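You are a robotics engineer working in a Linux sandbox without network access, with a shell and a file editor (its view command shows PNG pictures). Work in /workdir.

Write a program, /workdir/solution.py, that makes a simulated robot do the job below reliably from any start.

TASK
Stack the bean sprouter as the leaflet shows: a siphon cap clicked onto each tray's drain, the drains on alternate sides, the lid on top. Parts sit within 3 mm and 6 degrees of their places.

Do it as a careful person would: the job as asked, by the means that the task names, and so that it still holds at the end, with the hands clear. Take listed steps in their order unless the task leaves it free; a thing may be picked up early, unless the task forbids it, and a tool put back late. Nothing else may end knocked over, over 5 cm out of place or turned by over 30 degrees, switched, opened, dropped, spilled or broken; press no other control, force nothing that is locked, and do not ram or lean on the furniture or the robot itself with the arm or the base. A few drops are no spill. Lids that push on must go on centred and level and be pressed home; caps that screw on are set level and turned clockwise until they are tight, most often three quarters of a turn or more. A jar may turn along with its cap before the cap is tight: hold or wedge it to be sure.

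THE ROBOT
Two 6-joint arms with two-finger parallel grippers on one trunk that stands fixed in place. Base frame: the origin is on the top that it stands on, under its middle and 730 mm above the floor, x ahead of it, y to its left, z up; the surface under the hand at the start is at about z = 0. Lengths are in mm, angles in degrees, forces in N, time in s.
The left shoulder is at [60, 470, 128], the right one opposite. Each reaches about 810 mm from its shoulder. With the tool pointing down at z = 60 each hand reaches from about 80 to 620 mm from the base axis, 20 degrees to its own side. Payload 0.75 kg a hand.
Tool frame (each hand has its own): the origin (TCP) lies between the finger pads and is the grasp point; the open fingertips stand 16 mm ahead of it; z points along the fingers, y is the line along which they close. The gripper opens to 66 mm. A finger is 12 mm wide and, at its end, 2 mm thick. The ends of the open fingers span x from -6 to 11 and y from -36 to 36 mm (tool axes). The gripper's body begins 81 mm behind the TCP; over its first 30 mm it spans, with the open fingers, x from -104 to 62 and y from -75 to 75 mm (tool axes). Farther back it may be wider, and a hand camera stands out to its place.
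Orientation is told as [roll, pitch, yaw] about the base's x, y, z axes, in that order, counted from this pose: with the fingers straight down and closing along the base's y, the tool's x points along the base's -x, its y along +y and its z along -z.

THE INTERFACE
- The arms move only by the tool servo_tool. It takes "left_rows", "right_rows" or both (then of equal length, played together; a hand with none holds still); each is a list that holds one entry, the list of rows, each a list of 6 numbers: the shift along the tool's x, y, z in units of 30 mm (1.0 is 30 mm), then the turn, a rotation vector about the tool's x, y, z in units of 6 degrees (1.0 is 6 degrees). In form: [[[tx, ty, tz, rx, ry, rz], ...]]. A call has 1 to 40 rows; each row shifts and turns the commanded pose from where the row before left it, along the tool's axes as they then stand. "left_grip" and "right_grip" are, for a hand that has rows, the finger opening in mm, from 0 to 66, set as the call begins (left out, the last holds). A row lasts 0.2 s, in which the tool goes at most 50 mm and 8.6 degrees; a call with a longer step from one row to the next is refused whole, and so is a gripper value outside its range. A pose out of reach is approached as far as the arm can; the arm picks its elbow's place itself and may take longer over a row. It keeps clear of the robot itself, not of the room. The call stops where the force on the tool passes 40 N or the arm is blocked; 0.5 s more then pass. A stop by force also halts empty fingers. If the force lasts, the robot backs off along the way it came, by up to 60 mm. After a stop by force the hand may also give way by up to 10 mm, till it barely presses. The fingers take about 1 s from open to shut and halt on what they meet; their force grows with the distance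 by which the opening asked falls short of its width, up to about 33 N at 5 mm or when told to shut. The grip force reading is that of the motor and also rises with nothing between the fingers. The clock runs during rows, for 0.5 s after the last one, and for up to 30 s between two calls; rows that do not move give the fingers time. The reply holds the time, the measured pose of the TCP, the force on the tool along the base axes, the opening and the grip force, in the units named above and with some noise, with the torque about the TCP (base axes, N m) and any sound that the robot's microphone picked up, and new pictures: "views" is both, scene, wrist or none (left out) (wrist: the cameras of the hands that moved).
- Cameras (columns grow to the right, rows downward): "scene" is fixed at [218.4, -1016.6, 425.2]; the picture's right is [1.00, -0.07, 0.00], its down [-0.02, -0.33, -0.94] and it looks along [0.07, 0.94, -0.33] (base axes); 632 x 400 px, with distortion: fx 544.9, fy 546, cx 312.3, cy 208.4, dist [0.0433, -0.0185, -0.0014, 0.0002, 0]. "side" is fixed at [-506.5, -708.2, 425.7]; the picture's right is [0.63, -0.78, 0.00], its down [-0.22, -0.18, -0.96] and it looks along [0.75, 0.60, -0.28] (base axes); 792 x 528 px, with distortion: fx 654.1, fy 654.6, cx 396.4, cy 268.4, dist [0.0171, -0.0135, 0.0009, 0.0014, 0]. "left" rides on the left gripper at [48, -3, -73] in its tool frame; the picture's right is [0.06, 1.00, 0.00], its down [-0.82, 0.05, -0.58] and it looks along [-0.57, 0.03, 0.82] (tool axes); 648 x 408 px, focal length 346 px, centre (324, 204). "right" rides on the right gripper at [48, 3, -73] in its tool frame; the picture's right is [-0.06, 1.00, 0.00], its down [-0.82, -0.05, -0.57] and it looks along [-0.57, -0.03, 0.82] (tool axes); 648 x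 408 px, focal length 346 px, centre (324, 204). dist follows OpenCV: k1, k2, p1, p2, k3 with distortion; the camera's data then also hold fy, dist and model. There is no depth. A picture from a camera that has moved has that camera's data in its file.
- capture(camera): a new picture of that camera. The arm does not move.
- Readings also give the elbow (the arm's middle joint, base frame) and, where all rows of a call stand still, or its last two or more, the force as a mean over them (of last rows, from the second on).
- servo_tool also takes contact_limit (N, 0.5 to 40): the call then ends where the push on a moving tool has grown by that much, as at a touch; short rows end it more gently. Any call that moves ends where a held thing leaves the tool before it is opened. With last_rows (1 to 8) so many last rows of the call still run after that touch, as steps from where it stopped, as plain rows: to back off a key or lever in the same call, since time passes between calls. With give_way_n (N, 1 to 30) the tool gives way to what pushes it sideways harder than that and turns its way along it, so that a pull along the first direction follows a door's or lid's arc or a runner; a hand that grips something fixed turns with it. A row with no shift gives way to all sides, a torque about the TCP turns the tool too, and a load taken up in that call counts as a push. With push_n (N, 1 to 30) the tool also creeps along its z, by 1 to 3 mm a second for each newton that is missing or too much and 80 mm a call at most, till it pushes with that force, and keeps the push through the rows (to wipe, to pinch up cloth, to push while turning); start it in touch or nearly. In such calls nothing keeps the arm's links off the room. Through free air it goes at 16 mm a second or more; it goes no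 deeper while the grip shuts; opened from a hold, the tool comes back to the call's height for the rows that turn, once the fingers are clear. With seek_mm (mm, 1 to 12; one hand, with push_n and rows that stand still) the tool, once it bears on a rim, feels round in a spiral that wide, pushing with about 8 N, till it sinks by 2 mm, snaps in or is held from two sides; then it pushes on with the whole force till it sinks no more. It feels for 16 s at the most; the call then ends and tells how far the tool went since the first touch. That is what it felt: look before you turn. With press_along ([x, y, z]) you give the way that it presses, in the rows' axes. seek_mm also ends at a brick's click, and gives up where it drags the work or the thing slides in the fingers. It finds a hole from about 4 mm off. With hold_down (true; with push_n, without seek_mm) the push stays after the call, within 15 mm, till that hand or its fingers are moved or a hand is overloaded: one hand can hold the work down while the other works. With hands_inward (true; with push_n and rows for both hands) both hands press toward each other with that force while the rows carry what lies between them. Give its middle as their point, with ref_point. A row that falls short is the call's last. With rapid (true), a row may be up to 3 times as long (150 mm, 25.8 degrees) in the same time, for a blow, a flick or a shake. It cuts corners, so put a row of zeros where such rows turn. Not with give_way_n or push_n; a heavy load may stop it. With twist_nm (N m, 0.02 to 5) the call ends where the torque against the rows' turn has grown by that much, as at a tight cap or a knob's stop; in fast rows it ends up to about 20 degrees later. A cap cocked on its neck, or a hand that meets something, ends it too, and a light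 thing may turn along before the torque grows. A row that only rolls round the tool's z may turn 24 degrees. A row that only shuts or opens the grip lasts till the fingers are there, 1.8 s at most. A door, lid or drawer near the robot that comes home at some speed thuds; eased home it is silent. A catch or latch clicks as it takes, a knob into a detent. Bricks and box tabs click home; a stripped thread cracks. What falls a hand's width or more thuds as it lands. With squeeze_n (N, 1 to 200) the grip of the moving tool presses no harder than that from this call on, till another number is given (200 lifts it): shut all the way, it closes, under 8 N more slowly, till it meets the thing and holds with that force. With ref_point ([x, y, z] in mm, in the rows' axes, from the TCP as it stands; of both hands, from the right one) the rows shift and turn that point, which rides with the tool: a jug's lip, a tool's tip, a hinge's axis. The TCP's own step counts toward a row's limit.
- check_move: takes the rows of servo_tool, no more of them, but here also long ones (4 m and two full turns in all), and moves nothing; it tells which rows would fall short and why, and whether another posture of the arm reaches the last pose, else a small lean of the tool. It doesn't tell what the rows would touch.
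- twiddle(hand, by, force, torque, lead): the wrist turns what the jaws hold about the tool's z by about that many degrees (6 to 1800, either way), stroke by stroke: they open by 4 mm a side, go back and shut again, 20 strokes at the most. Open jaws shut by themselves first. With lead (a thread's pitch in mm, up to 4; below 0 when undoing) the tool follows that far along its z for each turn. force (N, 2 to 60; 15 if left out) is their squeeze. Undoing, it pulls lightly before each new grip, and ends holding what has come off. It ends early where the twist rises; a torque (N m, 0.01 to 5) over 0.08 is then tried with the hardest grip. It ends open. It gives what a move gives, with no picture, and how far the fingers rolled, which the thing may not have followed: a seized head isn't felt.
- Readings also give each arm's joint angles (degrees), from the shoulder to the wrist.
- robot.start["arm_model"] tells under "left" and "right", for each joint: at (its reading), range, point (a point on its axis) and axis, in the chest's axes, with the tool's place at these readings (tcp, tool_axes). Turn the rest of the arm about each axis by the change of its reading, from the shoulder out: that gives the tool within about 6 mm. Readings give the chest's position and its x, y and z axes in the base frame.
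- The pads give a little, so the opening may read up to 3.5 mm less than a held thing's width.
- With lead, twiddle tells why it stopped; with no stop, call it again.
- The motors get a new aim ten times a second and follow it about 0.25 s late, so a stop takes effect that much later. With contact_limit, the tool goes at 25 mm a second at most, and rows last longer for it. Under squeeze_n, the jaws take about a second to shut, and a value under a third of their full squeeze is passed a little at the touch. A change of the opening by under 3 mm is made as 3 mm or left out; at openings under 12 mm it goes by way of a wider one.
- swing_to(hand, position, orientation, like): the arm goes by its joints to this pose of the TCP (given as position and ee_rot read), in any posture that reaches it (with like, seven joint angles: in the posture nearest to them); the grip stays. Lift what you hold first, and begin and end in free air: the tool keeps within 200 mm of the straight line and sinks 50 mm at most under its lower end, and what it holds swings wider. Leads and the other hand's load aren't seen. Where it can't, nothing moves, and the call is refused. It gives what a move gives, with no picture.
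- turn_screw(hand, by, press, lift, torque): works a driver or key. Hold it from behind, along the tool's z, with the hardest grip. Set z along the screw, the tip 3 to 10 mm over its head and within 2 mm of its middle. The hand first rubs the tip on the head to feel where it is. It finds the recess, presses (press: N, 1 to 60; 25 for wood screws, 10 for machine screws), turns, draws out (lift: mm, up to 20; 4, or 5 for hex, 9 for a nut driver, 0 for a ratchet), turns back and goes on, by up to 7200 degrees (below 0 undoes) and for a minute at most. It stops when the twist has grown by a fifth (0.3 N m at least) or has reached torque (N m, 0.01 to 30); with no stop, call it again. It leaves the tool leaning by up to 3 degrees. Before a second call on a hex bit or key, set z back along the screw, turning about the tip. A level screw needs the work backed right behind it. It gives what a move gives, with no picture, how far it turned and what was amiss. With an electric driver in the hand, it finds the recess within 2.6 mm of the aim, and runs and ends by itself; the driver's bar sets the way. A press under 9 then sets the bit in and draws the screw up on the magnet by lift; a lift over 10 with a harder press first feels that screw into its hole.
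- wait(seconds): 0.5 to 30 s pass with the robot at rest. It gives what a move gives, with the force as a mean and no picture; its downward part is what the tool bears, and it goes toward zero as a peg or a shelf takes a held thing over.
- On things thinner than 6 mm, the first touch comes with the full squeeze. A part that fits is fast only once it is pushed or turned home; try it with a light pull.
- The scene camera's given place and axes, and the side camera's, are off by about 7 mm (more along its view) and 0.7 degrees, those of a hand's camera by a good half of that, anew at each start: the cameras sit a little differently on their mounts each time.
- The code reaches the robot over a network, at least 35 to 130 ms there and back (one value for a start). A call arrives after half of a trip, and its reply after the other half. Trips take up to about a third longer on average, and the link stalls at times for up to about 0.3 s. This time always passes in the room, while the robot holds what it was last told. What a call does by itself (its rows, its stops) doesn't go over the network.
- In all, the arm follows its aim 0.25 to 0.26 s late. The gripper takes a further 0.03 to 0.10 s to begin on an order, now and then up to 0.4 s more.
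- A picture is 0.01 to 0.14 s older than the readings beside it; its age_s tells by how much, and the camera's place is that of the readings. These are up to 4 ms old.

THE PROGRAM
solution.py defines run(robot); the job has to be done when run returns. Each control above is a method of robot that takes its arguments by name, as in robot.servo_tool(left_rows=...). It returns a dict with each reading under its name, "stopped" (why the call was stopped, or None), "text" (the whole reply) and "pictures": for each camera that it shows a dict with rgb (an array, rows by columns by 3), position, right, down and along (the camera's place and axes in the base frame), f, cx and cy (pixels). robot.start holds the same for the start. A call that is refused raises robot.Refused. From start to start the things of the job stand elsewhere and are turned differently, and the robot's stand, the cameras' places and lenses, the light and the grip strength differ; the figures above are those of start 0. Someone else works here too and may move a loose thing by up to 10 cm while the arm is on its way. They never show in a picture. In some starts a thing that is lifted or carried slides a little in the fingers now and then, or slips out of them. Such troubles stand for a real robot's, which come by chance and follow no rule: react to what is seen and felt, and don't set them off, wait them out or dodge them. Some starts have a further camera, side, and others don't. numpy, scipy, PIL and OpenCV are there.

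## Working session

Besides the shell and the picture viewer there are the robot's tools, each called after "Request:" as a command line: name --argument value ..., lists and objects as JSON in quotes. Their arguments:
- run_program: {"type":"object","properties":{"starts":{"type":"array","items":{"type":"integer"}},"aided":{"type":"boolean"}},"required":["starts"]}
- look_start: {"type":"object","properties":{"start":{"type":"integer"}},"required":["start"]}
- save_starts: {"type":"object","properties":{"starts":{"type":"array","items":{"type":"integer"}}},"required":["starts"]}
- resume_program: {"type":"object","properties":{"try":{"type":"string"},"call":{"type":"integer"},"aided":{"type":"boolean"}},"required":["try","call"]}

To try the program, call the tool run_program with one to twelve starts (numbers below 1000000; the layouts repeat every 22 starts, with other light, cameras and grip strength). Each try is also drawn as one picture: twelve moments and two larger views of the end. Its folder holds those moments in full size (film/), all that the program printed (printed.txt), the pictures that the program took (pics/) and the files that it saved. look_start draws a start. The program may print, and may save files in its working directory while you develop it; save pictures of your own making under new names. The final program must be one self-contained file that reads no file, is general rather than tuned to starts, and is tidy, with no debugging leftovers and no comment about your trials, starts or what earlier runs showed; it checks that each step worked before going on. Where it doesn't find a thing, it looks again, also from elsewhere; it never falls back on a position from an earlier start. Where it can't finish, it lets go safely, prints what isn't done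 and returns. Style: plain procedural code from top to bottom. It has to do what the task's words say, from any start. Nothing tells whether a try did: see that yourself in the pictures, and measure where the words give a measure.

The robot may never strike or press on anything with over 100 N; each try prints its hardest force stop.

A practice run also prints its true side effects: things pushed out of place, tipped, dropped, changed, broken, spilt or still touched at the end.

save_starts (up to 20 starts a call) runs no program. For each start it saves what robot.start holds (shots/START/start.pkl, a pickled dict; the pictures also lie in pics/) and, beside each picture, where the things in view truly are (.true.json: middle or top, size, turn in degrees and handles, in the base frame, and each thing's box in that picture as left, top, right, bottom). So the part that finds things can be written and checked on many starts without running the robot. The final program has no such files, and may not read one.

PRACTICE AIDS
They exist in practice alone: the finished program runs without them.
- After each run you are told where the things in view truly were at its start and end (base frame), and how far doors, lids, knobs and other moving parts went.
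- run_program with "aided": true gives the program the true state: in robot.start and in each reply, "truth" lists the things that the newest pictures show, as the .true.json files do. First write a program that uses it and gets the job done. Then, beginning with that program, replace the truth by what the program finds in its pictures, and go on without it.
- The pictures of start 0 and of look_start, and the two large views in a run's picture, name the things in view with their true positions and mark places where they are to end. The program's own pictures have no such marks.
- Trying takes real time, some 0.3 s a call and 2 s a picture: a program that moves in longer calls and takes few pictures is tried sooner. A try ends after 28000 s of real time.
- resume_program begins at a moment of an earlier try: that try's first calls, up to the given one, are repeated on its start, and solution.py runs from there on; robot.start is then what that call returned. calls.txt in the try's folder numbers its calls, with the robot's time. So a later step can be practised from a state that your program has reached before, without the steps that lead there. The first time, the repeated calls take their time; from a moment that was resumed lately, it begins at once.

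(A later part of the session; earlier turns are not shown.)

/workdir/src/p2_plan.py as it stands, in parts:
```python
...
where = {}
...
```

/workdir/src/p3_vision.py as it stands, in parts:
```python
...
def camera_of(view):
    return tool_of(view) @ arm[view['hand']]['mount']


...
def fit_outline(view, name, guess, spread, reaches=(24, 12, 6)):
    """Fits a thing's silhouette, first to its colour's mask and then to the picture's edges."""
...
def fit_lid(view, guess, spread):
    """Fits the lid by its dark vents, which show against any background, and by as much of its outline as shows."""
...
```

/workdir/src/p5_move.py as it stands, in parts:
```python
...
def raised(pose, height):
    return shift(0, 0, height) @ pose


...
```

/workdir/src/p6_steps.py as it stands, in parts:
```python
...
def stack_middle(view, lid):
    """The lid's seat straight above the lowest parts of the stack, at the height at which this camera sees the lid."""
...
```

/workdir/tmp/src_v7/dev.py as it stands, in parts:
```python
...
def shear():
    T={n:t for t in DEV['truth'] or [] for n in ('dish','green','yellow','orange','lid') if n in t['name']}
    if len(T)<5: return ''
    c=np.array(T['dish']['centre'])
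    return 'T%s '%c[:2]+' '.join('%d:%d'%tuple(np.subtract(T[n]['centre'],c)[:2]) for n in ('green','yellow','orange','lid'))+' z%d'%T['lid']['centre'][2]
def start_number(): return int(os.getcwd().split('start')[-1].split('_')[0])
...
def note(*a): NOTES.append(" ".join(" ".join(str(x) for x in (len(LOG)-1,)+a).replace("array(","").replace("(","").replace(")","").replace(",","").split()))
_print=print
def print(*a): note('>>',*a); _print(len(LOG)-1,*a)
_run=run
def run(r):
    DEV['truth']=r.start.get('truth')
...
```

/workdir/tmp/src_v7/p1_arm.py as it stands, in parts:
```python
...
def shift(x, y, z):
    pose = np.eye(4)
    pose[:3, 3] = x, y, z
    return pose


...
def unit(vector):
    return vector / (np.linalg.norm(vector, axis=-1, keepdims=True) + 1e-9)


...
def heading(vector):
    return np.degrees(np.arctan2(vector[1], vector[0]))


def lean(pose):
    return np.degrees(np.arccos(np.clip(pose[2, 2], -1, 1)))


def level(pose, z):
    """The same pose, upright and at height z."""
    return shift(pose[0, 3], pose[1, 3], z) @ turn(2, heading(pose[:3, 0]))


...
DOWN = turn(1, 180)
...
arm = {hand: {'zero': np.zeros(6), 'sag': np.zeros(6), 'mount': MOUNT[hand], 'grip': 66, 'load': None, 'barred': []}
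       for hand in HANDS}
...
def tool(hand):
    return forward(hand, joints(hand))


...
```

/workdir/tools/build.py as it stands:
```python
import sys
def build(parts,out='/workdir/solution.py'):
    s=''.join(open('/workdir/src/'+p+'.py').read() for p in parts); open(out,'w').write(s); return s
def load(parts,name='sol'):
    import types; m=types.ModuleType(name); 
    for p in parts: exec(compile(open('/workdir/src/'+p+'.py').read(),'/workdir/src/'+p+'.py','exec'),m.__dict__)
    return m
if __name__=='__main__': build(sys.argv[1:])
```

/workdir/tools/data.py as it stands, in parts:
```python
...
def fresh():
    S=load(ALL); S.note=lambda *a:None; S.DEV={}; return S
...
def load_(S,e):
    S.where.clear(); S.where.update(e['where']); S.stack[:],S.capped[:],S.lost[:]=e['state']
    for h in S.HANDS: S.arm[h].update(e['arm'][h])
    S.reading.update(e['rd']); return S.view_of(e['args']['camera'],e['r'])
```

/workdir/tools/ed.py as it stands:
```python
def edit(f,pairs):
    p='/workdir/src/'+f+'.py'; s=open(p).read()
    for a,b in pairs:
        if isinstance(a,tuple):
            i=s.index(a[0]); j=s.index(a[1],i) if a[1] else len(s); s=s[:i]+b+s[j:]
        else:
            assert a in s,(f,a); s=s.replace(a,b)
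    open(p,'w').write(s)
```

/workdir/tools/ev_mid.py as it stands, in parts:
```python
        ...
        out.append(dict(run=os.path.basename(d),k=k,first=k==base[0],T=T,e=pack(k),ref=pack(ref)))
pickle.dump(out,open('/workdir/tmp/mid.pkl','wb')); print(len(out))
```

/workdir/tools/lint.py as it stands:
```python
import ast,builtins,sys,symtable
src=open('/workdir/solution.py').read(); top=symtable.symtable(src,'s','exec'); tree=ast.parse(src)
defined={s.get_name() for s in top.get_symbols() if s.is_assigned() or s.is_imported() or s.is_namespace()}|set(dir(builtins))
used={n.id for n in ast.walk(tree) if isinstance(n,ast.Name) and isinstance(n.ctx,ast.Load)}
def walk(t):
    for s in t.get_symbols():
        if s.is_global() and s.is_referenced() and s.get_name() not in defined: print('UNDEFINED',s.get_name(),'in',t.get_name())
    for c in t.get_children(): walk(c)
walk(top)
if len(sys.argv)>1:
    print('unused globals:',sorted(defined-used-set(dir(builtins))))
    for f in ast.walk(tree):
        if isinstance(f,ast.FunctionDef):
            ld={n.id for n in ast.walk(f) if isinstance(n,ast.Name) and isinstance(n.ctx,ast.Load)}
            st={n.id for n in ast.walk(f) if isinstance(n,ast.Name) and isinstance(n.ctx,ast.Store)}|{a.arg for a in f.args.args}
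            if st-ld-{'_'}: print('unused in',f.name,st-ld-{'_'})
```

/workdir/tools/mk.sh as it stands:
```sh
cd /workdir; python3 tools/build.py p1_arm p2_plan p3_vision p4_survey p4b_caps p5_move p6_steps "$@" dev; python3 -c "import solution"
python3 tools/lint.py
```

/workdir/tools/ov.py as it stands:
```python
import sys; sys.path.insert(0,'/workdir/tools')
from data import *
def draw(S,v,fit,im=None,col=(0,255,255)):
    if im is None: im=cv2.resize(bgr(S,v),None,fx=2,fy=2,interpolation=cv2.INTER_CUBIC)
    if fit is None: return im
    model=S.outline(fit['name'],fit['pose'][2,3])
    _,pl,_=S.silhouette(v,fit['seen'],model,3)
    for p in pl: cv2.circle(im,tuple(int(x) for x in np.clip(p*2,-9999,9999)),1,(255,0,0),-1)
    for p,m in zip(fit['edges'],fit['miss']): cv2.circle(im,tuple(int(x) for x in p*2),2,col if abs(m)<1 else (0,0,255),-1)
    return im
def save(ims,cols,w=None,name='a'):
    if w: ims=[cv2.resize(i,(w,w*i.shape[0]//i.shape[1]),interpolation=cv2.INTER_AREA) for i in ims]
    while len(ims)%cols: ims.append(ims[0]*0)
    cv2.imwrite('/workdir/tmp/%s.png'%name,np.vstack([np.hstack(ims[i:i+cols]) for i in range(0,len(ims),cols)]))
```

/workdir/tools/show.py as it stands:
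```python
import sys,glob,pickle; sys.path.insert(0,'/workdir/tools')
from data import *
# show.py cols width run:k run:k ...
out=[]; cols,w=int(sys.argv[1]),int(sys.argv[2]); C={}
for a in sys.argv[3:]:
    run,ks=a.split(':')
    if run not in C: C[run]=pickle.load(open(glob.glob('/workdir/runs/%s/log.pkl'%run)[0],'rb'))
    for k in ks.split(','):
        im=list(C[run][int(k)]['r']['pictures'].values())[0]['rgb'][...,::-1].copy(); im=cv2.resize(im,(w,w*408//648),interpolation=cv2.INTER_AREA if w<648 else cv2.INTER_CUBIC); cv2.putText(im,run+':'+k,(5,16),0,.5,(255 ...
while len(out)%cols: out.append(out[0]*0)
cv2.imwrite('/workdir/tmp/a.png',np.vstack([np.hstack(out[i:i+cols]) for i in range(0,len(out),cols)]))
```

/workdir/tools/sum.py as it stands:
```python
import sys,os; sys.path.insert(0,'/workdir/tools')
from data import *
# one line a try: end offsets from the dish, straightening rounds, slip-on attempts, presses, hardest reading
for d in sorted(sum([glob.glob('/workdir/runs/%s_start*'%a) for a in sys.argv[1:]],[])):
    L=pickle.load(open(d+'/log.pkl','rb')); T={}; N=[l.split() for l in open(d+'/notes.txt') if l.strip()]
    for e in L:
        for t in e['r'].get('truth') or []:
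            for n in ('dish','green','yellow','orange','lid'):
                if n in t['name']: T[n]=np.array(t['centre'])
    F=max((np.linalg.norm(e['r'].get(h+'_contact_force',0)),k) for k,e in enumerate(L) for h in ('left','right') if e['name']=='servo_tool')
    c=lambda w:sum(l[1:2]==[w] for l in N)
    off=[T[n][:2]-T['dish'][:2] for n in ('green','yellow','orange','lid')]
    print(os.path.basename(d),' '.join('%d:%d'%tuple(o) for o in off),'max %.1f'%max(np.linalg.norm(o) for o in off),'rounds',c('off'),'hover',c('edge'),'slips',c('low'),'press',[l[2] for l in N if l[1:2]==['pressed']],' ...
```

```bash
cd /workdir; export OMP_NUM_THREADS=1; cat > tmp/e.py <<'E'
import sys; sys.path.insert(0,'/workdir/tools')
from ed import edit
edit('p6_steps',[
(("    green, dish = (fit_outline(view, name, raised(where[name], rise)","def straighten"),
'''    green = fit_outline(view, 'green', raised(where['green'], rise), (5, 5, .05, .02, .02, 1), (12, 6))
    if green is None:
        return level(lid, lid[2, 3])
    guess = level(green['pose'], rise)
    dish = fit_outline(view, 'dish', guess, (1, 1, .05, .02, .02, .5), ()) or green
    note('  base', [(f['pose'][:2, 3], round(f['match'], 2)) for f in (green, dish)], shear())
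    return level(shift(*(guess[:3, 3] + 2 * dish['pose'][:3, 3]) / 3 - usual[:3, 3]) @ usual, lid[2, 3])


'''),
])
E
python3 tmp/e.py; cat > tmp/t.py <<'E'
import sys; sys.path.insert(0,'/workdir/tools')
from ov import *
S=fresh(); S.shear=lambda:''; D=pickle.load(open('/workdir/tmp/mid.pkl','rb')); R=[]
for d in D:
    v=load_(S,d['e']); T=d['T']
    if len(T)<5 or S.arm['right']['load']!='lid': continue
    f=S.fit_lid(v,S.tool('right')@S.arm['right']['held'],(6,6,6,3,3,3)); lid=f['pose']
    m=S.stack_middle(v,lid); e=(lid-m)[:2,3]-np.subtract(T['lid']['centre'],T['dish']['centre'])[:2]
    c=S.camera_of(v); u=S.unit((lid[:3,3]-c[:3,3])[:2]); w=np.array([-u[1],u[0]])
    R.append([*e,e@u,e@w,S.heading(u),*(lid[:2,2]@np.array([u,w]).T*57.3),lid[2,3]-159,*T['dish']['centre'][:2]])
R=np.array(R); print('x y along lat heading tiltu tiltw dz'); print(R.mean(0),R.std(0),sep='\n'); print(np.corrcoef(R.T)[:4].round(2)); print(np.sqrt((R[:,:2]**2).sum(1).mean()))
for lo in range(-180,180,30):
    k=(R[:,4]>=lo)&(R[:,4]<lo+30)
    if k.any(): print(lo,k.sum(),R[k].mean(0)[:8],R[k].std(0)[:4])
E
python3 tmp/t.py
```

```text
x y along lat heading tiltu tiltw dz
[  -0.55   -0.18    0.25   -0.34 -100.94    0.21   -0.29   -0.01  237.4     1.87]
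[ 0.8   0.78  0.86  0.8  37.12  0.39  0.31  1.35 41.41 20.83]
[[ 1.    0.03 -0.09  0.78  0.01 -0.06 -0.01  0.03  0.08  0.11]
 [ 0.03  1.   -0.71 -0.3   0.12  0.29 -0.17  0.23  0.19 -0.19]
 [-0.09 -0.71  1.    0.15 -0.44 -0.23  0.1  -0.04 -0.25  0.1 ]
 [ 0.78 -0.3   0.15  1.   -0.04 -0.13  0.14 -0.07 -0.02  0.22]]
1.2549190765679272
-150 33 [  -0.6    -0.4     0.65   -0.2  -129.82    0.26   -0.25   -0.52] [0.72 0.9  0.93 0.71]
-120 30 [  -0.64    0.03    0.16   -0.64 -108.63    0.24   -0.3    -0.  ] [0.76 0.6  0.49 0.83]
-90 6 [  0.19  -0.21   0.21   0.19 -88.84   0.3   -0.35  -0.4 ] [0.48 0.61 0.61 0.47]
-60 2 [ -1.32  -0.98  -0.64  -1.51 -30.2   -0.14  -0.05  -0.78] [0.28 0.55 0.51 0.34]
-30 13 [ -0.42   0.06  -0.44  -0.11 -26.35   0.04  -0.36   1.55] [0.98 0.64 0.9  0.73]
```

```bash
cd /workdir; cat > src/x_tilt.py <<'E'

_ways=ways_to_press
def ways_to_press(drain):
    w=_ways(drain)
    t=[x for x in w if lean(x[2]@DOWN)>5]
    return t if t and len(stack)>1 and start_number() in (105,107,116) else w
E
sh tools/mk.sh x_tilt
```

```text
(no output)
```

Request:
run_program --starts '[104,105,106,107,108,109,114,116,117,118,120,124]' --aided true

```text
start 104: the program ran to its end; ended at 192 s after 88 calls; force stops 0; side effects: none; picture: runs/037_start104/film.png
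truly, at the start (base frame, mm): sprouter drip dish middle [213.0, 13.0, 23.0], turned -175.0 degrees; green sprouting tray middle [240.0, 199.0, 23.0], turned 35.0 degrees; yellow sprouting tray middle [259.0, 445.0, 23.0], turned 162.0 degrees; orange sprouting tray middle [291.0, -153.0, 23.0], turned 17.0 degrees; vented sprouter lid middle [267.0, -408.0, 15.0], turned 107.0 degrees; siphon cap middle [174.0, -279.0, 9.0], turned 32.0 degrees; siphon cap middle [338.0, 50.0, 9.0], turned -114.0 degrees; siphon cap middle [387.0, -239.0, 9.0], turned 90.0 degrees; leaflet middle [546.0, 42.0, 133.0], turned -74.0 degrees; peg rack middle [307.0, -269.0, 9.0], turned -89.0 degrees
truly, at the end (base frame, mm): sprouter drip dish middle [213.0, 13.0, 23.0], turned -175.0 degrees; green sprouting tray middle [240.0, 199.0, 23.0], turned 35.0 degrees; yellow sprouting tray middle [259.0, 445.0, 23.0], turned 162.0 degrees; orange sprouting tray middle [291.0, -153.0, 23.0], turned 17.0 degrees; vented sprouter lid middle [267.0, -408.0, 15.0], turned 107.0 degrees; siphon cap middle [174.0, -279.0, 9.0], turned 32.0 degrees; siphon cap middle [338.0, 50.0, 9.0], turned -114.0 degrees; siphon cap middle [387.0, -239.0, 9.0], turned 90.0 degrees; red plug middle [245.0, -670.0, 8.0], turned -90.0 degrees; peg rack middle [307.0, -269.0, 9.0], turned -89.0 degrees; red plug middle [245.0, -750.0, 8.0], turned -90.0 degrees; red lead middle [124.0, -710.0, 3.0]
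88 Giving up: not found: lid. Not done: find the parts; stack the green tray; click a cap into the green tray; stack the yellow tray; click a cap into the yellow tray; stack the orange tray; click a cap into the orange tray; put the lid on; clear the hands.

start 105: the program ran to its end; ended at 1208 s after 500 calls; force stops 1, the hardest at 40 N; side effects: none; picture: runs/037_start105/film.png
truly, at the start (base frame, mm): sprouter drip dish middle [265.0, 11.0, 23.0], turned -110.0 degrees; green sprouting tray middle [68.0, 167.0, 23.0], turned -156.0 degrees; yellow sprouting tray middle [308.0, 383.0, 23.0], turned -54.0 degrees; orange sprouting tray middle [291.0, -157.0, 23.0], turned 2.0 degrees; vented sprouter lid middle [380.0, -427.0, 15.0], turned -59.0 degrees; siphon cap middle [244.0, -247.0, 9.0], turned 90.0 degrees; siphon cap middle [162.0, -271.0, 9.0], turned 97.0 degrees; siphon cap middle [412.0, -223.0, 9.0], turned -170.0 degrees; leaflet middle [539.0, 36.0, 133.0], turned -87.0 degrees; peg rack middle [274.0, -294.0, 9.0], turned -86.0 degrees
truly, at the end (base frame, mm): sprouter drip dish middle [266.0, 12.0, 23.0], turned -109.0 degrees; green sprouting tray middle [266.0, 12.0, 62.0], turned -110.0 degrees; yellow sprouting tray middle [266.0, 13.0, 102.0], turned 70.0 degrees; orange sprouting tray middle [266.0, 13.0, 142.0], turned -110.0 degrees; vented sprouter lid middle [266.0, 12.0, 174.0], turned 70.0 degrees; siphon cap middle [250.0, -29.0, 140.0], turned -78.0 degrees; siphon cap middle [282.0, 55.0, 100.0], turned 22.0 degrees; siphon cap middle [250.0, -30.0, 60.0], turned 57.0 degrees; peg rack middle [276.0, -333.0, 9.0], turned -99.0 degrees; red plug middle [245.0, -670.0, 8.0], turned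 -90.0 degrees; red lead middle [124.0, -710.0, 3.0]
269 Trying again: the right arm was stopped: stopped in row 11 (right hand): the held thing left the tool; the commanded pose is now the measured one.
283 Trying again: orange is not where it was.
332 Trying again: cap2 is not where it was.
500 The sprouter is stacked.

start 106: the program ran to its end; ended at 1065 s after 498 calls; force stops 0; side effects: none; picture: runs/037_start106/film.png
truly, at the start (base frame, mm): sprouter drip dish middle [271.0, 28.0, 23.0], turned 3.0 degrees; green sprouting tray middle [162.0, 196.0, 23.0], turned 155.0 degrees; yellow sprouting tray middle [277.0, 404.0, 23.0], turned -169.0 degrees; orange sprouting tray middle [305.0, -146.0, 23.0], turned -175.0 degrees; vented sprouter lid middle [335.0, -436.0, 15.0], turned -95.0 degrees; siphon cap middle [89.0, -258.0, 9.0], turned -10.0 degrees; siphon cap middle [211.0, -327.0, 9.0], turned -64.0 degrees; siphon cap middle [149.0, -77.0, 9.0], turned -13.0 degrees; leaflet middle [553.0, 12.0, 133.0], turned -92.0 degrees; peg rack middle [208.0, -281.0, 9.0], turned -81.0 degrees
truly, at the end (base frame, mm): sprouter drip dish middle [271.0, 28.0, 23.0], turned 4.0 degrees; green sprouting tray middle [272.0, 29.0, 62.0], turned -176.0 degrees; yellow sprouting tray middle [272.0, 30.0, 102.0], turned 4.0 degrees; orange sprouting tray middle [272.0, 29.0, 142.0], turned -176.0 degrees; vented sprouter lid middle [272.0, 29.0, 174.0], turned 4.0 degrees; siphon cap middle [317.0, 33.0, 100.0], turned 33.0 degrees; siphon cap middle [227.0, 26.0, 140.0], turned 16.0 degrees; siphon cap middle [227.0, 26.0, 60.0], turned 78.0 degrees; red plug middle [245.0, -670.0, 8.0], turned -90.0 degrees; peg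 rack middle [208.0, -281.0, 9.0], turned -81.0 degrees; red plug middle [245.0, -750.0, 8.0], turned -90.0 degrees; red lead middle [124.0, -710.0, 3.0]
291 Trying again: the right arm was stopped: stopped in row 6 (right hand): the held thing left the tool; the commanded pose is now the measured one.
498 The sprouter is stacked.

start 107: the program ran to its end; ended at 1037 s after 468 calls; force stops 1, the hardest at 40 N; side effects: none; picture: runs/037_start107/film.png
truly, at the start (base frame, mm): sprouter drip dish middle [287.0, 12.0, 23.0], turned 172.0 degrees; green sprouting tray middle [160.0, 155.0, 23.0], turned -3.0 degrees; yellow sprouting tray middle [273.0, 377.0, 23.0], turned -136.0 degrees; orange sprouting tray middle [229.0, -142.0, 23.0], turned -5.0 degrees; vented sprouter lid middle [311.0, -378.0, 15.0], turned 174.0 degrees; siphon cap middle [364.0, -83.0, 9.0], turned 14.0 degrees; siphon cap middle [417.0, -254.0, 9.0], turned 30.0 degrees; siphon cap middle [252.0, -209.0, 9.0], turned -101.0 degrees; leaflet middle [519.0, 57.0, 133.0], turned -88.0 degrees; peg rack middle [252.0, -268.0, 9.0], turned -82.0 degrees
truly, at the end (base frame, mm): sprouter drip dish middle [288.0, 11.0, 23.0], turned 172.0 degrees; green sprouting tray middle [288.0, 11.0, 62.0], turned 173.0 degrees; yellow sprouting tray middle [288.0, 12.0, 102.0], turned -7.0 degrees; orange sprouting tray middle [288.0, 12.0, 142.0], turned 173.0 degrees; vented sprouter lid middle [288.0, 12.0, 174.0], turned 173.0 degrees; siphon cap middle [333.0, 6.0, 100.0], turned -32.0 degrees; siphon cap middle [243.0, 17.0, 60.0], turned 157.0 degrees; siphon cap middle [243.0, 18.0, 140.0], turned 86.0 degrees; red plug middle [245.0, -670.0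, 8.0], turned -90.0 degrees; peg rack middle [252.0, -268.0, 9.0], turned -82.0 degrees; red plug middle [245.0, -750.0, 8.0], turned -90.0 degrees; red lead middle [124.0, -710.0, 3.0]
316 Trying again: cap2 is not where it was.
332 Trying again: cap0 is not where it was.
468 The sprouter is stacked.

start 108: the program ran to its end; ended at 968 s after 471 calls; force stops 0; side effects: none; picture: runs/037_start108/film.png
truly, at the start (base frame, mm): sprouter drip dish middle [180.0, -5.0, 23.0], turned 176.0 degrees; green sprouting tray middle [197.0, 257.0, 23.0], turned -173.0 degrees; yellow sprouting tray middle [384.0, 436.0, 23.0], turned -68.0 degrees; orange sprouting tray middle [278.0, -145.0, 23.0], turned -6.0 degrees; vented sprouter lid middle [260.0, -451.0, 15.0], turned -97.0 degrees; siphon cap middle [424.0, -228.0, 9.0], turned 131.0 degrees; siphon cap middle [398.0, -309.0, 9.0], turned 179.0 degrees; siphon cap middle [316.0, -316.0, 9.0], turned -27.0 degrees; leaflet middle [529.0, 91.0, 133.0], turned -74.0 degrees; peg rack middle [278.0, -278.0, 9.0], turned -90.0 degrees
truly, at the end (base frame, mm): sprouter drip dish middle [180.0, -5.0, 23.0], turned 176.0 degrees; green sprouting tray middle [181.0, -4.0, 62.0], turned -4.0 degrees; yellow sprouting tray middle [181.0, -3.0, 102.0], turned 177.0 degrees; orange sprouting tray middle [181.0, -4.0, 142.0], turned -3.0 degrees; vented sprouter lid middle [180.0, -5.0, 174.0], turned -3.0 degrees; siphon cap middle [136.0, -1.0, 100.0], turned 103.0 degrees; siphon cap middle [226.0, -7.0, 60.0], turned 0.0 degrees; siphon cap middle [226.0, -7.0, 140.0], turned 120.0 degrees; peg rack middle [278.0, -278.0, 9.0], turned -90.0 degrees; red plug middle [245.0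, -670.0, 8.0], turned -90.0 degrees; red plug middle [245.0, -750.0, 8.0], turned -90.0 degrees; red lead middle [124.0, -710.0, 3.0]
373 Trying again: the right arm was stopped: stopped in row 7 (right hand): the held thing left the tool; the commanded pose is now the measured one.
471 The sprouter is stacked.

start 109: the program ran to its end; ended at 966 s after 417 calls; force stops 0; side effects: none; picture: runs/037_start109/film.png
truly, at the start (base frame, mm): sprouter drip dish middle [172.0, 25.0, 23.0], turned -121.0 degrees; green sprouting tray middle [287.0, 255.0, 23.0], turned 19.0 degrees; yellow sprouting tray middle [352.0, 440.0, 23.0], turned 144.0 degrees; orange sprouting tray middle [256.0, -152.0, 23.0], turned 171.0 degrees; vented sprouter lid middle [256.0, -456.0, 15.0], turned 69.0 degrees; siphon cap middle [424.0, -268.0, 9.0], turned -164.0 degrees; siphon cap middle [158.0, -296.0, 9.0], turned -103.0 degrees; siphon cap middle [131.0, -219.0, 9.0], turned -25.0 degrees; peg rack middle [278.0, -278.0, 9.0], turned -90.0 degrees; leaflet middle [551.0, 12.0, 133.0], turned -94.0 degrees
truly, at the end (base frame, mm): sprouter drip dish middle [172.0, 24.0, 23.0], turned -121.0 degrees; green sprouting tray middle [172.0, 24.0, 62.0], turned -121.0 degrees; yellow sprouting tray middle [172.0, 25.0, 102.0], turned 59.0 degrees; orange sprouting tray middle [173.0, 25.0, 142.0], turned -121.0 degrees; vented sprouter lid middle [172.0, 25.0, 174.0], turned 59.0 degrees; siphon cap middle [149.0, -14.0, 60.0], turned -138.0 degrees; siphon cap middle [196.0, 64.0, 100.0], turned -10.0 degrees; siphon cap middle [150.0, -14.0, 140.0], turned 57.0 degrees; peg rack middle [278.0, -278.0, 9.0], turned -90.0 degrees;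 red plug middle [245.0, -670.0, 8.0], turned -90.0 degrees; red lead middle [124.0, -710.0, 3.0]
417 The sprouter is stacked.

start 114: the program ran to its end; ended at 1119 s after 500 calls; force stops 0; side effects: none; picture: runs/037_start114/film.png
truly, at the start (base frame, mm): sprouter drip dish middle [250.0, 29.0, 23.0], turned -26.0 degrees; green sprouting tray middle [194.0, 204.0, 23.0], turned 7.0 degrees; yellow sprouting tray middle [267.0, 413.0, 23.0], turned 31.0 degrees; orange sprouting tray middle [231.0, -148.0, 23.0], turned 88.0 degrees; vented sprouter lid middle [382.0, -409.0, 15.0], turned 125.0 degrees; siphon cap middle [332.0, -126.0, 9.0], turned 145.0 degrees; siphon cap middle [148.0, -150.0, 9.0], turned -126.0 degrees; siphon cap middle [135.0, -87.0, 9.0], turned 15.0 degrees; leaflet middle [533.0, 106.0, 133.0], turned -79.0 degrees; peg rack middle [278.0, -278.0, 9.0], turned -90.0 degrees
truly, at the end (base frame, mm): sprouter drip dish middle [249.0, 28.0, 23.0], turned -26.0 degrees; green sprouting tray middle [250.0, 28.0, 62.0], turned -26.0 degrees; yellow sprouting tray middle [250.0, 28.0, 102.0], turned 154.0 degrees; orange sprouting tray middle [250.0, 28.0, 142.0], turned -27.0 degrees; vented sprouter lid middle [251.0, 28.0, 174.0], turned 153.0 degrees; siphon cap middle [210.0, 48.0, 100.0], turned -26.0 degrees; siphon cap middle [290.0, 7.0, 140.0], turned 158.0 degrees; siphon cap middle [291.0, 8.0, 60.0], turned -7.0 degrees; peg rack middle [278.0, -278.0, 9.0], turned -90.0 degrees; red plug middle [245.0, -670.0, 8.0], turned -90.0 degrees; red plug middle [245.0, -750.0, 8.0], turned -90.0 degrees; red lead middle [124.0, -710.0, 3.0]
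61 Trying again: the left arm was stopped: stopped in row 6 (left hand): the held thing left the tool; the commanded pose is now the measured one.
415 Trying again: the lid is not seen in the hand.
500 The sprouter is stacked.

start 116: the program ran to its end; ended at 927 s after 472 calls; force stops 0; side effects: none; picture: runs/037_start116/film.png
truly, at the start (base frame, mm): sprouter drip dish middle [200.0, -8.0, 23.0], turned -12.0 degrees; green sprouting tray middle [288.0, 158.0, 23.0], turned 170.0 degrees; yellow sprouting tray middle [236.0, 321.0, 23.0], turned 4.0 degrees; orange sprouting tray middle [224.0, -182.0, 23.0], turned 0.0 degrees; vented sprouter lid middle [277.0, -458.0, 15.0], turned -32.0 degrees; siphon cap middle [331.0, -43.0, 9.0], turned -82.0 degrees; siphon cap middle [137.0, -306.0, 9.0], turned -30.0 degrees; siphon cap middle [382.0, -243.0, 9.0], turned 15.0 degrees; peg rack middle [278.0, -278.0, 9.0], turned -90.0 degrees; leaflet middle [536.0, -6.0, 133.0], turned -84.0 degrees; red plug middle [245.0, -670.0, 8.0], turned -90.0 degrees
truly, at the end (base frame, mm): sprouter drip dish middle [199.0, -9.0, 23.0], turned -11.0 degrees; green sprouting tray middle [199.0, -10.0, 62.0], turned -11.0 degrees; yellow sprouting tray middle [199.0, -9.0, 102.0], turned 169.0 degrees; orange sprouting tray middle [200.0, -9.0, 142.0], turned -11.0 degrees; vented sprouter lid middle [199.0, -9.0, 174.0], turned -11.0 degrees; siphon cap middle [244.0, -17.0, 140.0], turned -96.0 degrees; siphon cap middle [155.0, -1.0, 100.0], turned -168.0 degrees; siphon cap middle [244.0, -18.0, 60.0], turned -113.0 degrees; peg rack middle [278.0, -278.0, 9.0], turned -90.0 degrees; red plug middle [245.0, -670.0,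 8.0], turned -90.0 degrees; red plug middle [245.0, -750.0, 8.0], turned -90.0 degrees; red lead middle [124.0, -710.0, 3.0]
472 The sprouter is stacked.

start 117: the program ran to its end; ended at 1170 s after 552 calls; force stops 0; side effects: none; picture: runs/037_start117/film.png
truly, at the start (base frame, mm): sprouter drip dish middle [293.0, -3.0, 23.0], turned -92.0 degrees; green sprouting tray middle [225.0, 171.0, 23.0], turned 0.0 degrees; yellow sprouting tray middle [240.0, 325.0, 23.0], turned -180.0 degrees; orange sprouting tray middle [281.0, -165.0, 23.0], turned 1.0 degrees; vented sprouter lid middle [429.0, -440.0, 15.0], turned -173.0 degrees; siphon cap middle [141.0, -92.0, 9.0], turned 49.0 degrees; siphon cap middle [164.0, -7.0, 9.0], turned -59.0 degrees; siphon cap middle [366.0, -309.0, 9.0], turned 171.0 degrees; leaflet middle [506.0, 38.0, 133.0], turned -81.0 degrees; peg rack middle [278.0, -278.0, 9.0], turned -90.0 degrees
truly, at the end (base frame, mm): sprouter drip dish middle [292.0, -3.0, 23.0], turned -91.0 degrees; green sprouting tray middle [291.0, -3.0, 62.0], turned -91.0 degrees; yellow sprouting tray middle [291.0, -3.0, 102.0], turned 88.0 degrees; orange sprouting tray middle [292.0, -4.0, 142.0], turned -92.0 degrees; vented sprouter lid middle [291.0, -4.0, 174.0], turned -91.0 degrees; siphon cap middle [292.0, 42.0, 100.0], turned -59.0 degrees; siphon cap middle [290.0, -48.0, 60.0], turned -53.0 degrees; siphon cap middle [291.0, -49.0, 140.0], turned 152.0 degrees; red plug middle [245.0, -670.0, 8.0], turned -90.0 degrees; peg rack middle [278.0, -278.0, 9.0], turned -90.0 degrees; red plug middle [245.0, -750.0, 8.0], turned -90.0 degrees; red lead middle [124.0, -710.0, 3.0]
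415 Trying again: the lid is not seen in the hand.
448 Trying again: the lid is not seen in the hand.
487 Trying again: the lid is not seen in the hand.
552 The sprouter is stacked.

start 118: the program ran to its end; ended at 1104 s after 512 calls; force stops 0; side effects: none; picture: runs/037_start118/film.png
truly, at the start (base frame, mm): sprouter drip dish middle [294.0, -15.0, 23.0], turned -91.0 degrees; green sprouting tray middle [110.0, 161.0, 23.0], turned -128.0 degrees; yellow sprouting tray middle [293.0, 415.0, 23.0], turned 166.0 degrees; orange sprouting tray middle [270.0, -168.0, 23.0], turned 1.0 degrees; vented sprouter lid middle [274.0, -459.0, 15.0], turned -127.0 degrees; siphon cap middle [172.0, -44.0, 9.0], turned -96.0 degrees; siphon cap middle [413.0, -317.0, 9.0], turned -7.0 degrees; siphon cap middle [142.0, -243.0, 9.0], turned 9.0 degrees; leaflet middle [543.0, 54.0, 133.0], turned -104.0 degrees; peg rack middle [219.0, -282.0, 9.0], turned -106.0 degrees
truly, at the end (base frame, mm): sprouter drip dish middle [294.0, -17.0, 23.0], turned -91.0 degrees; green sprouting tray middle [294.0, -16.0, 62.0], turned -91.0 degrees; yellow sprouting tray middle [294.0, -17.0, 102.0], turned 89.0 degrees; orange sprouting tray middle [295.0, -17.0, 142.0], turned -91.0 degrees; vented sprouter lid middle [294.0, -16.0, 174.0], turned -91.0 degrees; siphon cap middle [294.0, 28.0, 100.0], turned 120.0 degrees; siphon cap middle [293.0, -61.0, 60.0], turned -121.0 degrees; siphon cap middle [294.0, -62.0, 140.0], turned 10.0 degrees; peg rack middle [218.0, -289.0, 9.0], turned -104.0 degrees; red plug middle [245.0, -670.0, 8.0], turned -90.0 degrees; red lead middle [124.0, -710.0, 3.0]; red plug middle [245.0, -750.0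, 8.0], turned -90.0 degrees
273 Trying again: the right arm was stopped: stopped in row 9 (right hand): the held thing left the tool; the commanded pose is now the measured one.
458 Trying again: lid is not where it was.
512 Giving up: the lid is nowhere to be seen. Not done: put the lid on; clear the hands.

start 120: the program ran to its end; ended at 1343 s after 596 calls; force stops 0; side effects: none; picture: runs/037_start120/film.png
truly, at the start (base frame, mm): sprouter drip dish middle [206.0, 13.0, 23.0], turned -119.0 degrees; green sprouting tray middle [212.0, 215.0, 23.0], turned -66.0 degrees; yellow sprouting tray middle [380.0, 437.0, 23.0], turned 82.0 degrees; orange sprouting tray middle [244.0, -170.0, 23.0], turned 90.0 degrees; vented sprouter lid middle [393.0, -419.0, 15.0], turned -101.0 degrees; siphon cap middle [345.0, -234.0, 9.0], turned 27.0 degrees; siphon cap middle [353.0, -125.0, 9.0], turned 134.0 degrees; siphon cap middle [165.0, -346.0, 9.0], turned 99.0 degrees; leaflet middle [502.0, -27.0, 133.0], turned -92.0 degrees; peg rack middle [278.0, -278.0, 9.0], turned -90.0 degrees
truly, at the end (base frame, mm): sprouter drip dish middle [207.0, 12.0, 23.0], turned -119.0 degrees; green sprouting tray middle [207.0, 11.0, 62.0], turned -119.0 degrees; yellow sprouting tray middle [207.0, 11.0, 102.0], turned 60.0 degrees; orange sprouting tray middle [206.0, 11.0, 142.0], turned -120.0 degrees; vented sprouter lid middle [209.0, 13.0, 177.0], turned 60.0 degrees; siphon cap middle [184.0, -28.0, 140.0], turned 177.0 degrees; siphon cap middle [185.0, -28.0, 60.0], turned -86.0 degrees; siphon cap middle [229.0, 50.0, 100.0], turned 158.0 degrees; peg rack middle [278.0, -278.0, 9.0], turned -90.0 degrees; red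 plug middle [245.0, -670.0, 8.0], turned -90.0 degrees; red plug middle [245.0, -750.0, 8.0], turned -90.0 degrees; red lead middle [124.0, -710.0, 3.0]
266 Trying again: orange is not where it was.
413 Trying again: the lid is not seen in the hand.
439 Trying again: the lid is not seen in the hand.
473 Trying again: the lid is not seen in the hand.
542 Trying again: lid is not where it was.
596 Giving up: the lid is nowhere to be seen. Not done: put the lid on; clear the hands.

start 124: the program ran to its end; ended at 859 s after 391 calls; force stops 0; side effects: none; picture: runs/037_start124/film.png
truly, at the start (base frame, mm): sprouter drip dish middle [135.0, 14.0, 23.0], turned -99.0 degrees; green sprouting tray middle [275.0, 195.0, 23.0], turned 13.0 degrees; yellow sprouting tray middle [327.0, 379.0, 23.0], turned -161.0 degrees; orange sprouting tray middle [302.0, -149.0, 23.0], turned -5.0 degrees; vented sprouter lid middle [390.0, -444.0, 15.0], turned -115.0 degrees; siphon cap middle [387.0, -317.0, 9.0], turned 146.0 degrees; siphon cap middle [137.0, -264.0, 9.0], turned -5.0 degrees; siphon cap middle [416.0, -264.0, 9.0], turned -49.0 degrees; leaflet middle [500.0, -20.0, 133.0], turned -90.0 degrees; peg rack middle [278.0, -278.0, 9.0], turned -90.0 degrees
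truly, at the end (base frame, mm): sprouter drip dish middle [136.0, 14.0, 23.0], turned -99.0 degrees; green sprouting tray middle [136.0, 15.0, 62.0], turned -99.0 degrees; yellow sprouting tray middle [136.0, 14.0, 102.0], turned 81.0 degrees; orange sprouting tray middle [137.0, 13.0, 142.0], turned -99.0 degrees; vented sprouter lid middle [137.0, 14.0, 174.0], turned -99.0 degrees; siphon cap middle [143.0, 58.0, 100.0], turned 53.0 degrees; siphon cap middle [129.0, -30.0, 60.0], turned -96.0 degrees; siphon cap middle [130.0, -31.0, 140.0], turned 113.0 degrees; peg rack middle [278.0, -278.0, 9.0], turned -90.0 degrees; red plug middle [245.0, -670.0, 8.0], turned -90.0 degrees; red plug middle [245.0, -750.0, 8.0], turned -90.0 degrees; red lead middle [124.0, -710.0, 3.0]
51 Trying again: green is not where it was.
391 The sprouter is stacked.
```

```bash
cd /workdir; python3 tools/sum.py 037; grep ">>" runs/037*/notes.txt | grep -v "is stacked" | cut -c6-150
```

```text
037_start104 27:186 46:432 78:-166 54:-421 max 434.4 rounds 0 hover 0 slips 0 press [] F 32@40 retry 0
037_start105 0:0 0:1 0:1 0:0 max 1.0 rounds 1 hover 3 slips 3 press ['3', '6', '3'] F 35@311 retry 3
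037_start106 1:1 1:2 1:1 1:1 max 2.2 rounds 2 hover 3 slips 3 press ['3', '3', '4'] F 31@480 retry 1
037_start107 0:0 0:1 0:1 0:1 max 1.0 rounds 1 hover 3 slips 3 press ['2', '4', '6'] F 31@405 retry 2
037_start108 1:1 1:2 1:1 0:0 max 2.2 rounds 3 hover 4 slips 4 press ['4', '3', '3'] F 30@17 retry 1
037_start109 0:0 0:1 1:1 0:1 max 1.4 rounds 1 hover 3 slips 3 press ['3', '3', '3'] F 35@293 retry 0
037_start114 1:0 1:0 1:0 2:0 max 2.0 rounds 2 hover 3 slips 3 press ['3', '3', '4'] F 31@486 retry 2
037_start116 0:-1 0:0 1:0 0:0 max 1.0 rounds 3 hover 5 slips 5 press ['5', '2', '3'] F 36@157 retry 0
037_start117 -1:0 -1:0 0:-1 -1:-1 max 1.4 rounds 1 hover 4 slips 4 press ['3', '4', '3'] F 34@69 retry 3
037_start118 0:1 0:0 1:0 0:1 max 1.0 rounds 1 hover 5 slips 4 press ['3', '3', '4'] F 34@457 retry 2
037_start120 0:-1 0:-1 -1:-1 2:1 max 2.2 rounds 0 hover 4 slips 4 press ['3', '3', '2'] F 36@293 retry 5
037_start124 0:1 0:0 1:-1 1:0 max 1.4 rounds 1 hover 3 slips 3 press ['2', '2', '3'] F 33@237 retry 1
037_start104/notes.txt:88 >> Giving up: not found: lid. Not done: find the parts; stack the green tray; click a cap into the green tray; stack th
037_start105/notes.txt:269 >> Trying again: the right arm was stopped: stopped in row 11 right hand: the held thing left the tool; the commanded 
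037_start105/notes.txt:283 >> Trying again: orange is not where it was.
037_start105/notes.txt:332 >> Trying again: cap2 is not where it was.
037_start106/notes.txt:291 >> Trying again: the right arm was stopped: stopped in row 6 right hand: the held thing left the tool; the commanded p
037_start107/notes.txt:316 >> Trying again: cap2 is not where it was.
037_start107/notes.txt:332 >> Trying again: cap0 is not where it was.
037_start108/notes.txt:373 >> Trying again: the right arm was stopped: stopped in row 7 right hand: the held thing left the tool; the commanded p
037_start114/notes.txt:61 >> Trying again: the left arm was stopped: stopped in row 6 left hand: the held thing left the tool; the commanded pose
037_start114/notes.txt:415 >> Trying again: the lid is not seen in the hand.
037_start117/notes.txt:415 >> Trying again: the lid is not seen in the hand.
037_start117/notes.txt:448 >> Trying again: the lid is not seen in the hand.
037_start117/notes.txt:487 >> Trying again: the lid is not seen in the hand.
037_start118/notes.txt:273 >> Trying again: the right arm was stopped: stopped in row 9 right hand: the held thing left the tool; the commanded p
037_start118/notes.txt:458 >> Trying again: lid is not where it was.
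037_start118/notes.txt:512 >> Giving up: the lid is nowhere to be seen. Not done: put the lid on; clear the hands.
037_start120/notes.txt:266 >> Trying again: orange is not where it was.
037_start120/notes.txt:413 >> Trying again: the lid is not seen in the hand.
037_start120/notes.txt:439 >> Trying again: the lid is not seen in the hand.
037_start120/notes.txt:473 >> Trying again: the lid is not seen in the hand.
037_start120/notes.txt:542 >> Trying again: lid is not where it was.
037_start120/notes.txt:596 >> Giving up: the lid is nowhere to be seen. Not done: put the lid on; clear the hands.
037_start124/notes.txt:51 >> Trying again: green is not where it was.
```

```bash
cd /workdir; export OMP_NUM_THREADS=1; for s in 114 117 118 120; do echo "--- $s"; sed -n '/put the lid/,$p' runs/037_start$s/notes.txt | grep -v "look\|above\|grip" | cut -c1-110; done; python3 tools/show.py 3 620 037_start114:415 037_start117:415,448,487 037_start118:458 037_start120:413,439,473,542
```

```text
--- 114
396 == put the lid on
401 plan right 12 [ 0. 0. 23.] 10 44
413 ref [ 6.1 -0.1 2.5 0.1 -0.2 -0. ] 0.81 0.81
415 part [-5.2 -1.4 29.6 -2.1 1.4 -0.4] 0.28 'gap 33.3'
415 >> Trying again: the lid is not seen in the hand.
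428 plan right 11 [ 0. 0. 23.] 10 44
439 ref [-0.8 0.2 0.8 -0.1 -0.1 -0.6] 0.77 0.7
441 part [-2. -1.6 36.7 -2.5 1.4 -1. ] 0.85 'gap 40.7'
445 part [-0.5 2.5 11.8 -0.6 0. 0. ] 0.85 'gap 12.3'
449 part [-0.1 0.7 12.9 -0.5 -0.1 -0.1] 0.85 'gap 13.5'
452 part [-1.1 -1.1 -0. -0.5 0.5 0.2] 0.75 'gap 1.1'
453 base [[252.9 28. ] 0.38 [252.9 29. ] 0.27] T[249. 27.] 0:-1 0:-2 0:-1 0:-1 z174
455 part [-1.1 -1. -0.1 -0.5 0.6 0.3] 0.75 'gap 1.1'
476 part [-2.1 -1.6 -0.5 -0.8 0.6 -0.2] 0.57 'gap 1.7'
476 base [[252.2 29. ] 0.39 [252.7 29.2] 0.23] T[249. 28.] 0:-1 1:0 2:-1 2:-2 z174
476 off [ 1. -1.3 0. ]
478 part [-1.8 -1.8 -0.1 -0.8 0.5 -0.3] 0.8 'gap 1.6'
495 part [-1.3 -3.2 -0.7 -0.7 0.7 0.2] 0.65 'gap 2.4'
495 base [[252.7 29.1] 0.41 [252.8 29.1] 0.24] T[249. 28.] 1:0 1:0 1:0 2:0 z174
495 off [0.7 0.4 0. ]
498 part [-1.1 -4. 0. -0.8 0.6 -0.1] 1.0 'gap 3.2'
498 == clear the hands
500 >> The sprouter is stacked.
--- 117
398 == put the lid on
402 plan right 22 [ 0. 0. 23.] 10 16
413 ref [-2.6 0.4 -0.2 0. -0.1 0.2] 0.89 0.89
415 part [-5.7 0.2 30.9 -1.1 0.5 -0.9] 0.35 'gap 32.6'
415 >> Trying again: the lid is not seen in the hand.
429 plan right 23 [ 0. 0. 23.] 10 16
442 ref [-0.4 -0.1 -0.3 0. -0.2 -0. ] 0.9 0.9
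444 part [ 1.8 -0.4 33.9 -1.3 -0.5 -0.1] 0.48 'gap 35.8'
448 part [-2.9 0.3 15.2 -0.2 -0.7 -0.2] 0.38 'gap 16.4'
448 >> Trying again: the lid is not seen in the hand.
462 plan right 22 [ 0. 0. 23.] 10 16
475 ref [ 0.2 0.1 -0.2 0. -0.2 -0.1] 0.91 0.91
477 part [-1.3 2.5 32.5 -1.1 0.4 -0.4] 0.45 'gap 34.1'
481 part [-1.5 0.8 15.4 -0.7 -0.4 0.1] 0.48 'gap 16.5'
484 part [-1.6 -0.3 10.4 -0.2 -0.3 -0. ] 0.48 'gap 11.0'
487 part [-0.7 -0.5 -1. -0.1 -0.3 -0.3] 0.4 'gap -0.1'
487 >> Trying again: the lid is not seen in the hand.
501 plan right 23 [ 0. 0. 23.] 10 16
513 ref [-0.8 0.9 2.2 -0. -0. -0.1] 0.96 0.94
515 part [-3.6 4.7 30.5 -0.4 0.5 0. ] 0.8 'gap 31.5'
519 part [-0.9 0.7 11.7 -0.2 -0.1 -0.1] 0.85 'gap 11.9'
520 part [-0.9 1. 12. -0.3 -0.1 -0.1] 0.85 'gap 12.3'
522 part [-0. 1.3 3.3 0.4 0.9 -0.1] 0.8 'gap 4.7'
525 part [ 0.7 2.4 0.8 -0.5 -0.3 0.2] 0.75 'gap 1.6'
526 base [[295.2 -0.5] 0.38 [295.1 -0.1] 0.36] T[292. -3.] -1:-1 -2:-2 -3:-1 -4:-1 z175
528 part [ 0.7 1.7 -0.1 -0.4 -0.3 0.2] 0.78 'gap 0.9'
546 part [ 0.9 -1.4 -1.4 0.1 -0.2 0.2] 0.72 'gap 0.7'
546 base [[296. 0.4] 0.36 [295.7 0.2] 0.34] T[292. -3.] -1:0 -1:0 0:-1 -1:-1 z174
546 off [-0.6 -1.1 0. ]
549 part [ 1.2 -0.4 -0.3 0.1 -0. 0.1] 0.8 'gap 0.2'
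549 == clear the hands
552 >> The sprouter is stacked.
--- 118
403 == put the lid on
407 plan right 24 [ 0. 0. 23.] 0 16
420 ref [-0.8 0.8 0.6 0. -0. 0.2] 0.94 0.81
422 part [ 5.3 2.3 33.5 -1.4 0.4 -0.7] 0.5 'gap 35.3'
426 part [-2.4 1.5 12.1 0.1 -0.2 0.1] 0.5 'gap 12.4'
428 part [-1.3 0.2 12. -0.3 -0.7 0.1] 0.5 'gap 13.2'
430 part [-1.5 -0.6 2.2 0. 0.5 -0. ] 0.5 'gap 2.8'
433 part [ 0.2 2.8 0.3 -0.5 -0.2 0.2] 0.5 'gap 1.8'
434 base [[298.4 -16.1] 0.25 [299.3 -15.1] 0.24] T[294. -17.] -1:-1 -2:-2 -3:-2 -3:-2 z175
436 part [ 0.3 2.7 0.1 -0.4 -0.3 0.1] 0.5 'gap 1.7'
455 part [ 2.7 -0.5 -1.2 -0.4 0.1 0.1] 0.5 'gap 1.7'
455 base [[297.7 -14.7] 0.26 [299.3 -15.3] 0.24] T[294. -17.] 0:1 0:0 1:0 0:1 z174
455 off [ 0.5 -0.5 0. ]
458 part [ 2.2 -0.3 1.7 -0.2 3.5 -0.1] 0.72 'gap 6.5'
458 >> Trying again: lid is not where it was.
512 >> Giving up: the lid is nowhere to be seen. Not done: put the lid on; clear the hands.
--- 120
390 == put the lid on
394 plan right 24 [ 0. 0. 23.] 0 16
403 ref [-0.5 -0.1 0.7 0. -0.2 0.3] 0.95 0.95
405 part [ 2.6 -5.9 34.4 -2.7 0.1 -0.8] 0.45 'gap 37.1'
409 part [-3.1 -0.5 12.7 0. -0.4 0.2] 0.42 'gap 13.2'
413 part [-0. -0.8 12.4 0.1 -0.8 0.1] 0.38 'gap 13.4'
413 >> Trying again: the lid is not seen in the hand.
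426 plan right 25 [ 0. 0. 23.] 0 16
437 ref [ 0.4 0.1 0.9 0. -0.2 0.1] 0.93 0.93
439 part [ 1. -2.7 34.5 -2. -0.1 -0.4] 0.4 'gap 36.6'
439 >> Trying again: the lid is not seen in the hand.
453 plan right 24 [ 0. 0. 23.] 10 16
465 ref [ 0.2 0. 1.1 0. -0.3 -0.1] 0.93 0.93
468 part [ 3.7 6.9 34.1 0.9 0.4 -0.8] 0.5 'gap 35.5'
472 part [ 1.2 -0.1 11.5 0. 0.4 0.1] 0.42 'gap 12.0'
473 part [ 1.2 -0.1 11.5 0. 0.3 0.1] 0.4 'gap 12.0'
473 >> Trying again: the lid is not seen in the hand.
487 plan right 23 [ 0. 0. 23.] 0 16
500 ref [-0.7 -0.2 1.3 0.1 -0.2 -0.2] 0.84 0.84
503 part [ 3.1 2.1 36.3 0.6 -0.1 -0.6] 0.5 'gap 36.9'
507 part [ 2.9 -0.5 11.2 -0. 0.1 0.1] 0.48 'gap 11.3'
511 part [ 0.1 -0.3 13.1 -0.3 0.9 -0. ] 0.48 'gap 14.5'
513 part [-3.6 -0.1 5. 0.1 0.3 0. ] 0.5 'gap 5.5'
516 part [ 0.7 -0.9 -1.2 0.5 0.8 -0.1] 0.5 'gap 0.3'
517 base [[206.7 12.9] 0.32 [207.1 14.3] 0.25] T[207. 12.] 0:-1 1:-2 1:-2 1:-2 z175
519 part [ 1. -1. -1.2 0.4 0.9 -0.1] 0.5 'gap 0.4'
539 part [-2.9 -1.7 1.5 0.6 2.8 -0.2] 0.4 'gap 5.7'
542 part [-3.1 -1.7 1.7 0.5 2.9 -0.2] 0.55 'gap 5.9'
542 >> Trying again: lid is not where it was.
596 >> Giving up: the lid is nowhere to be seen. Not done: put the lid on; clear the hands.
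```

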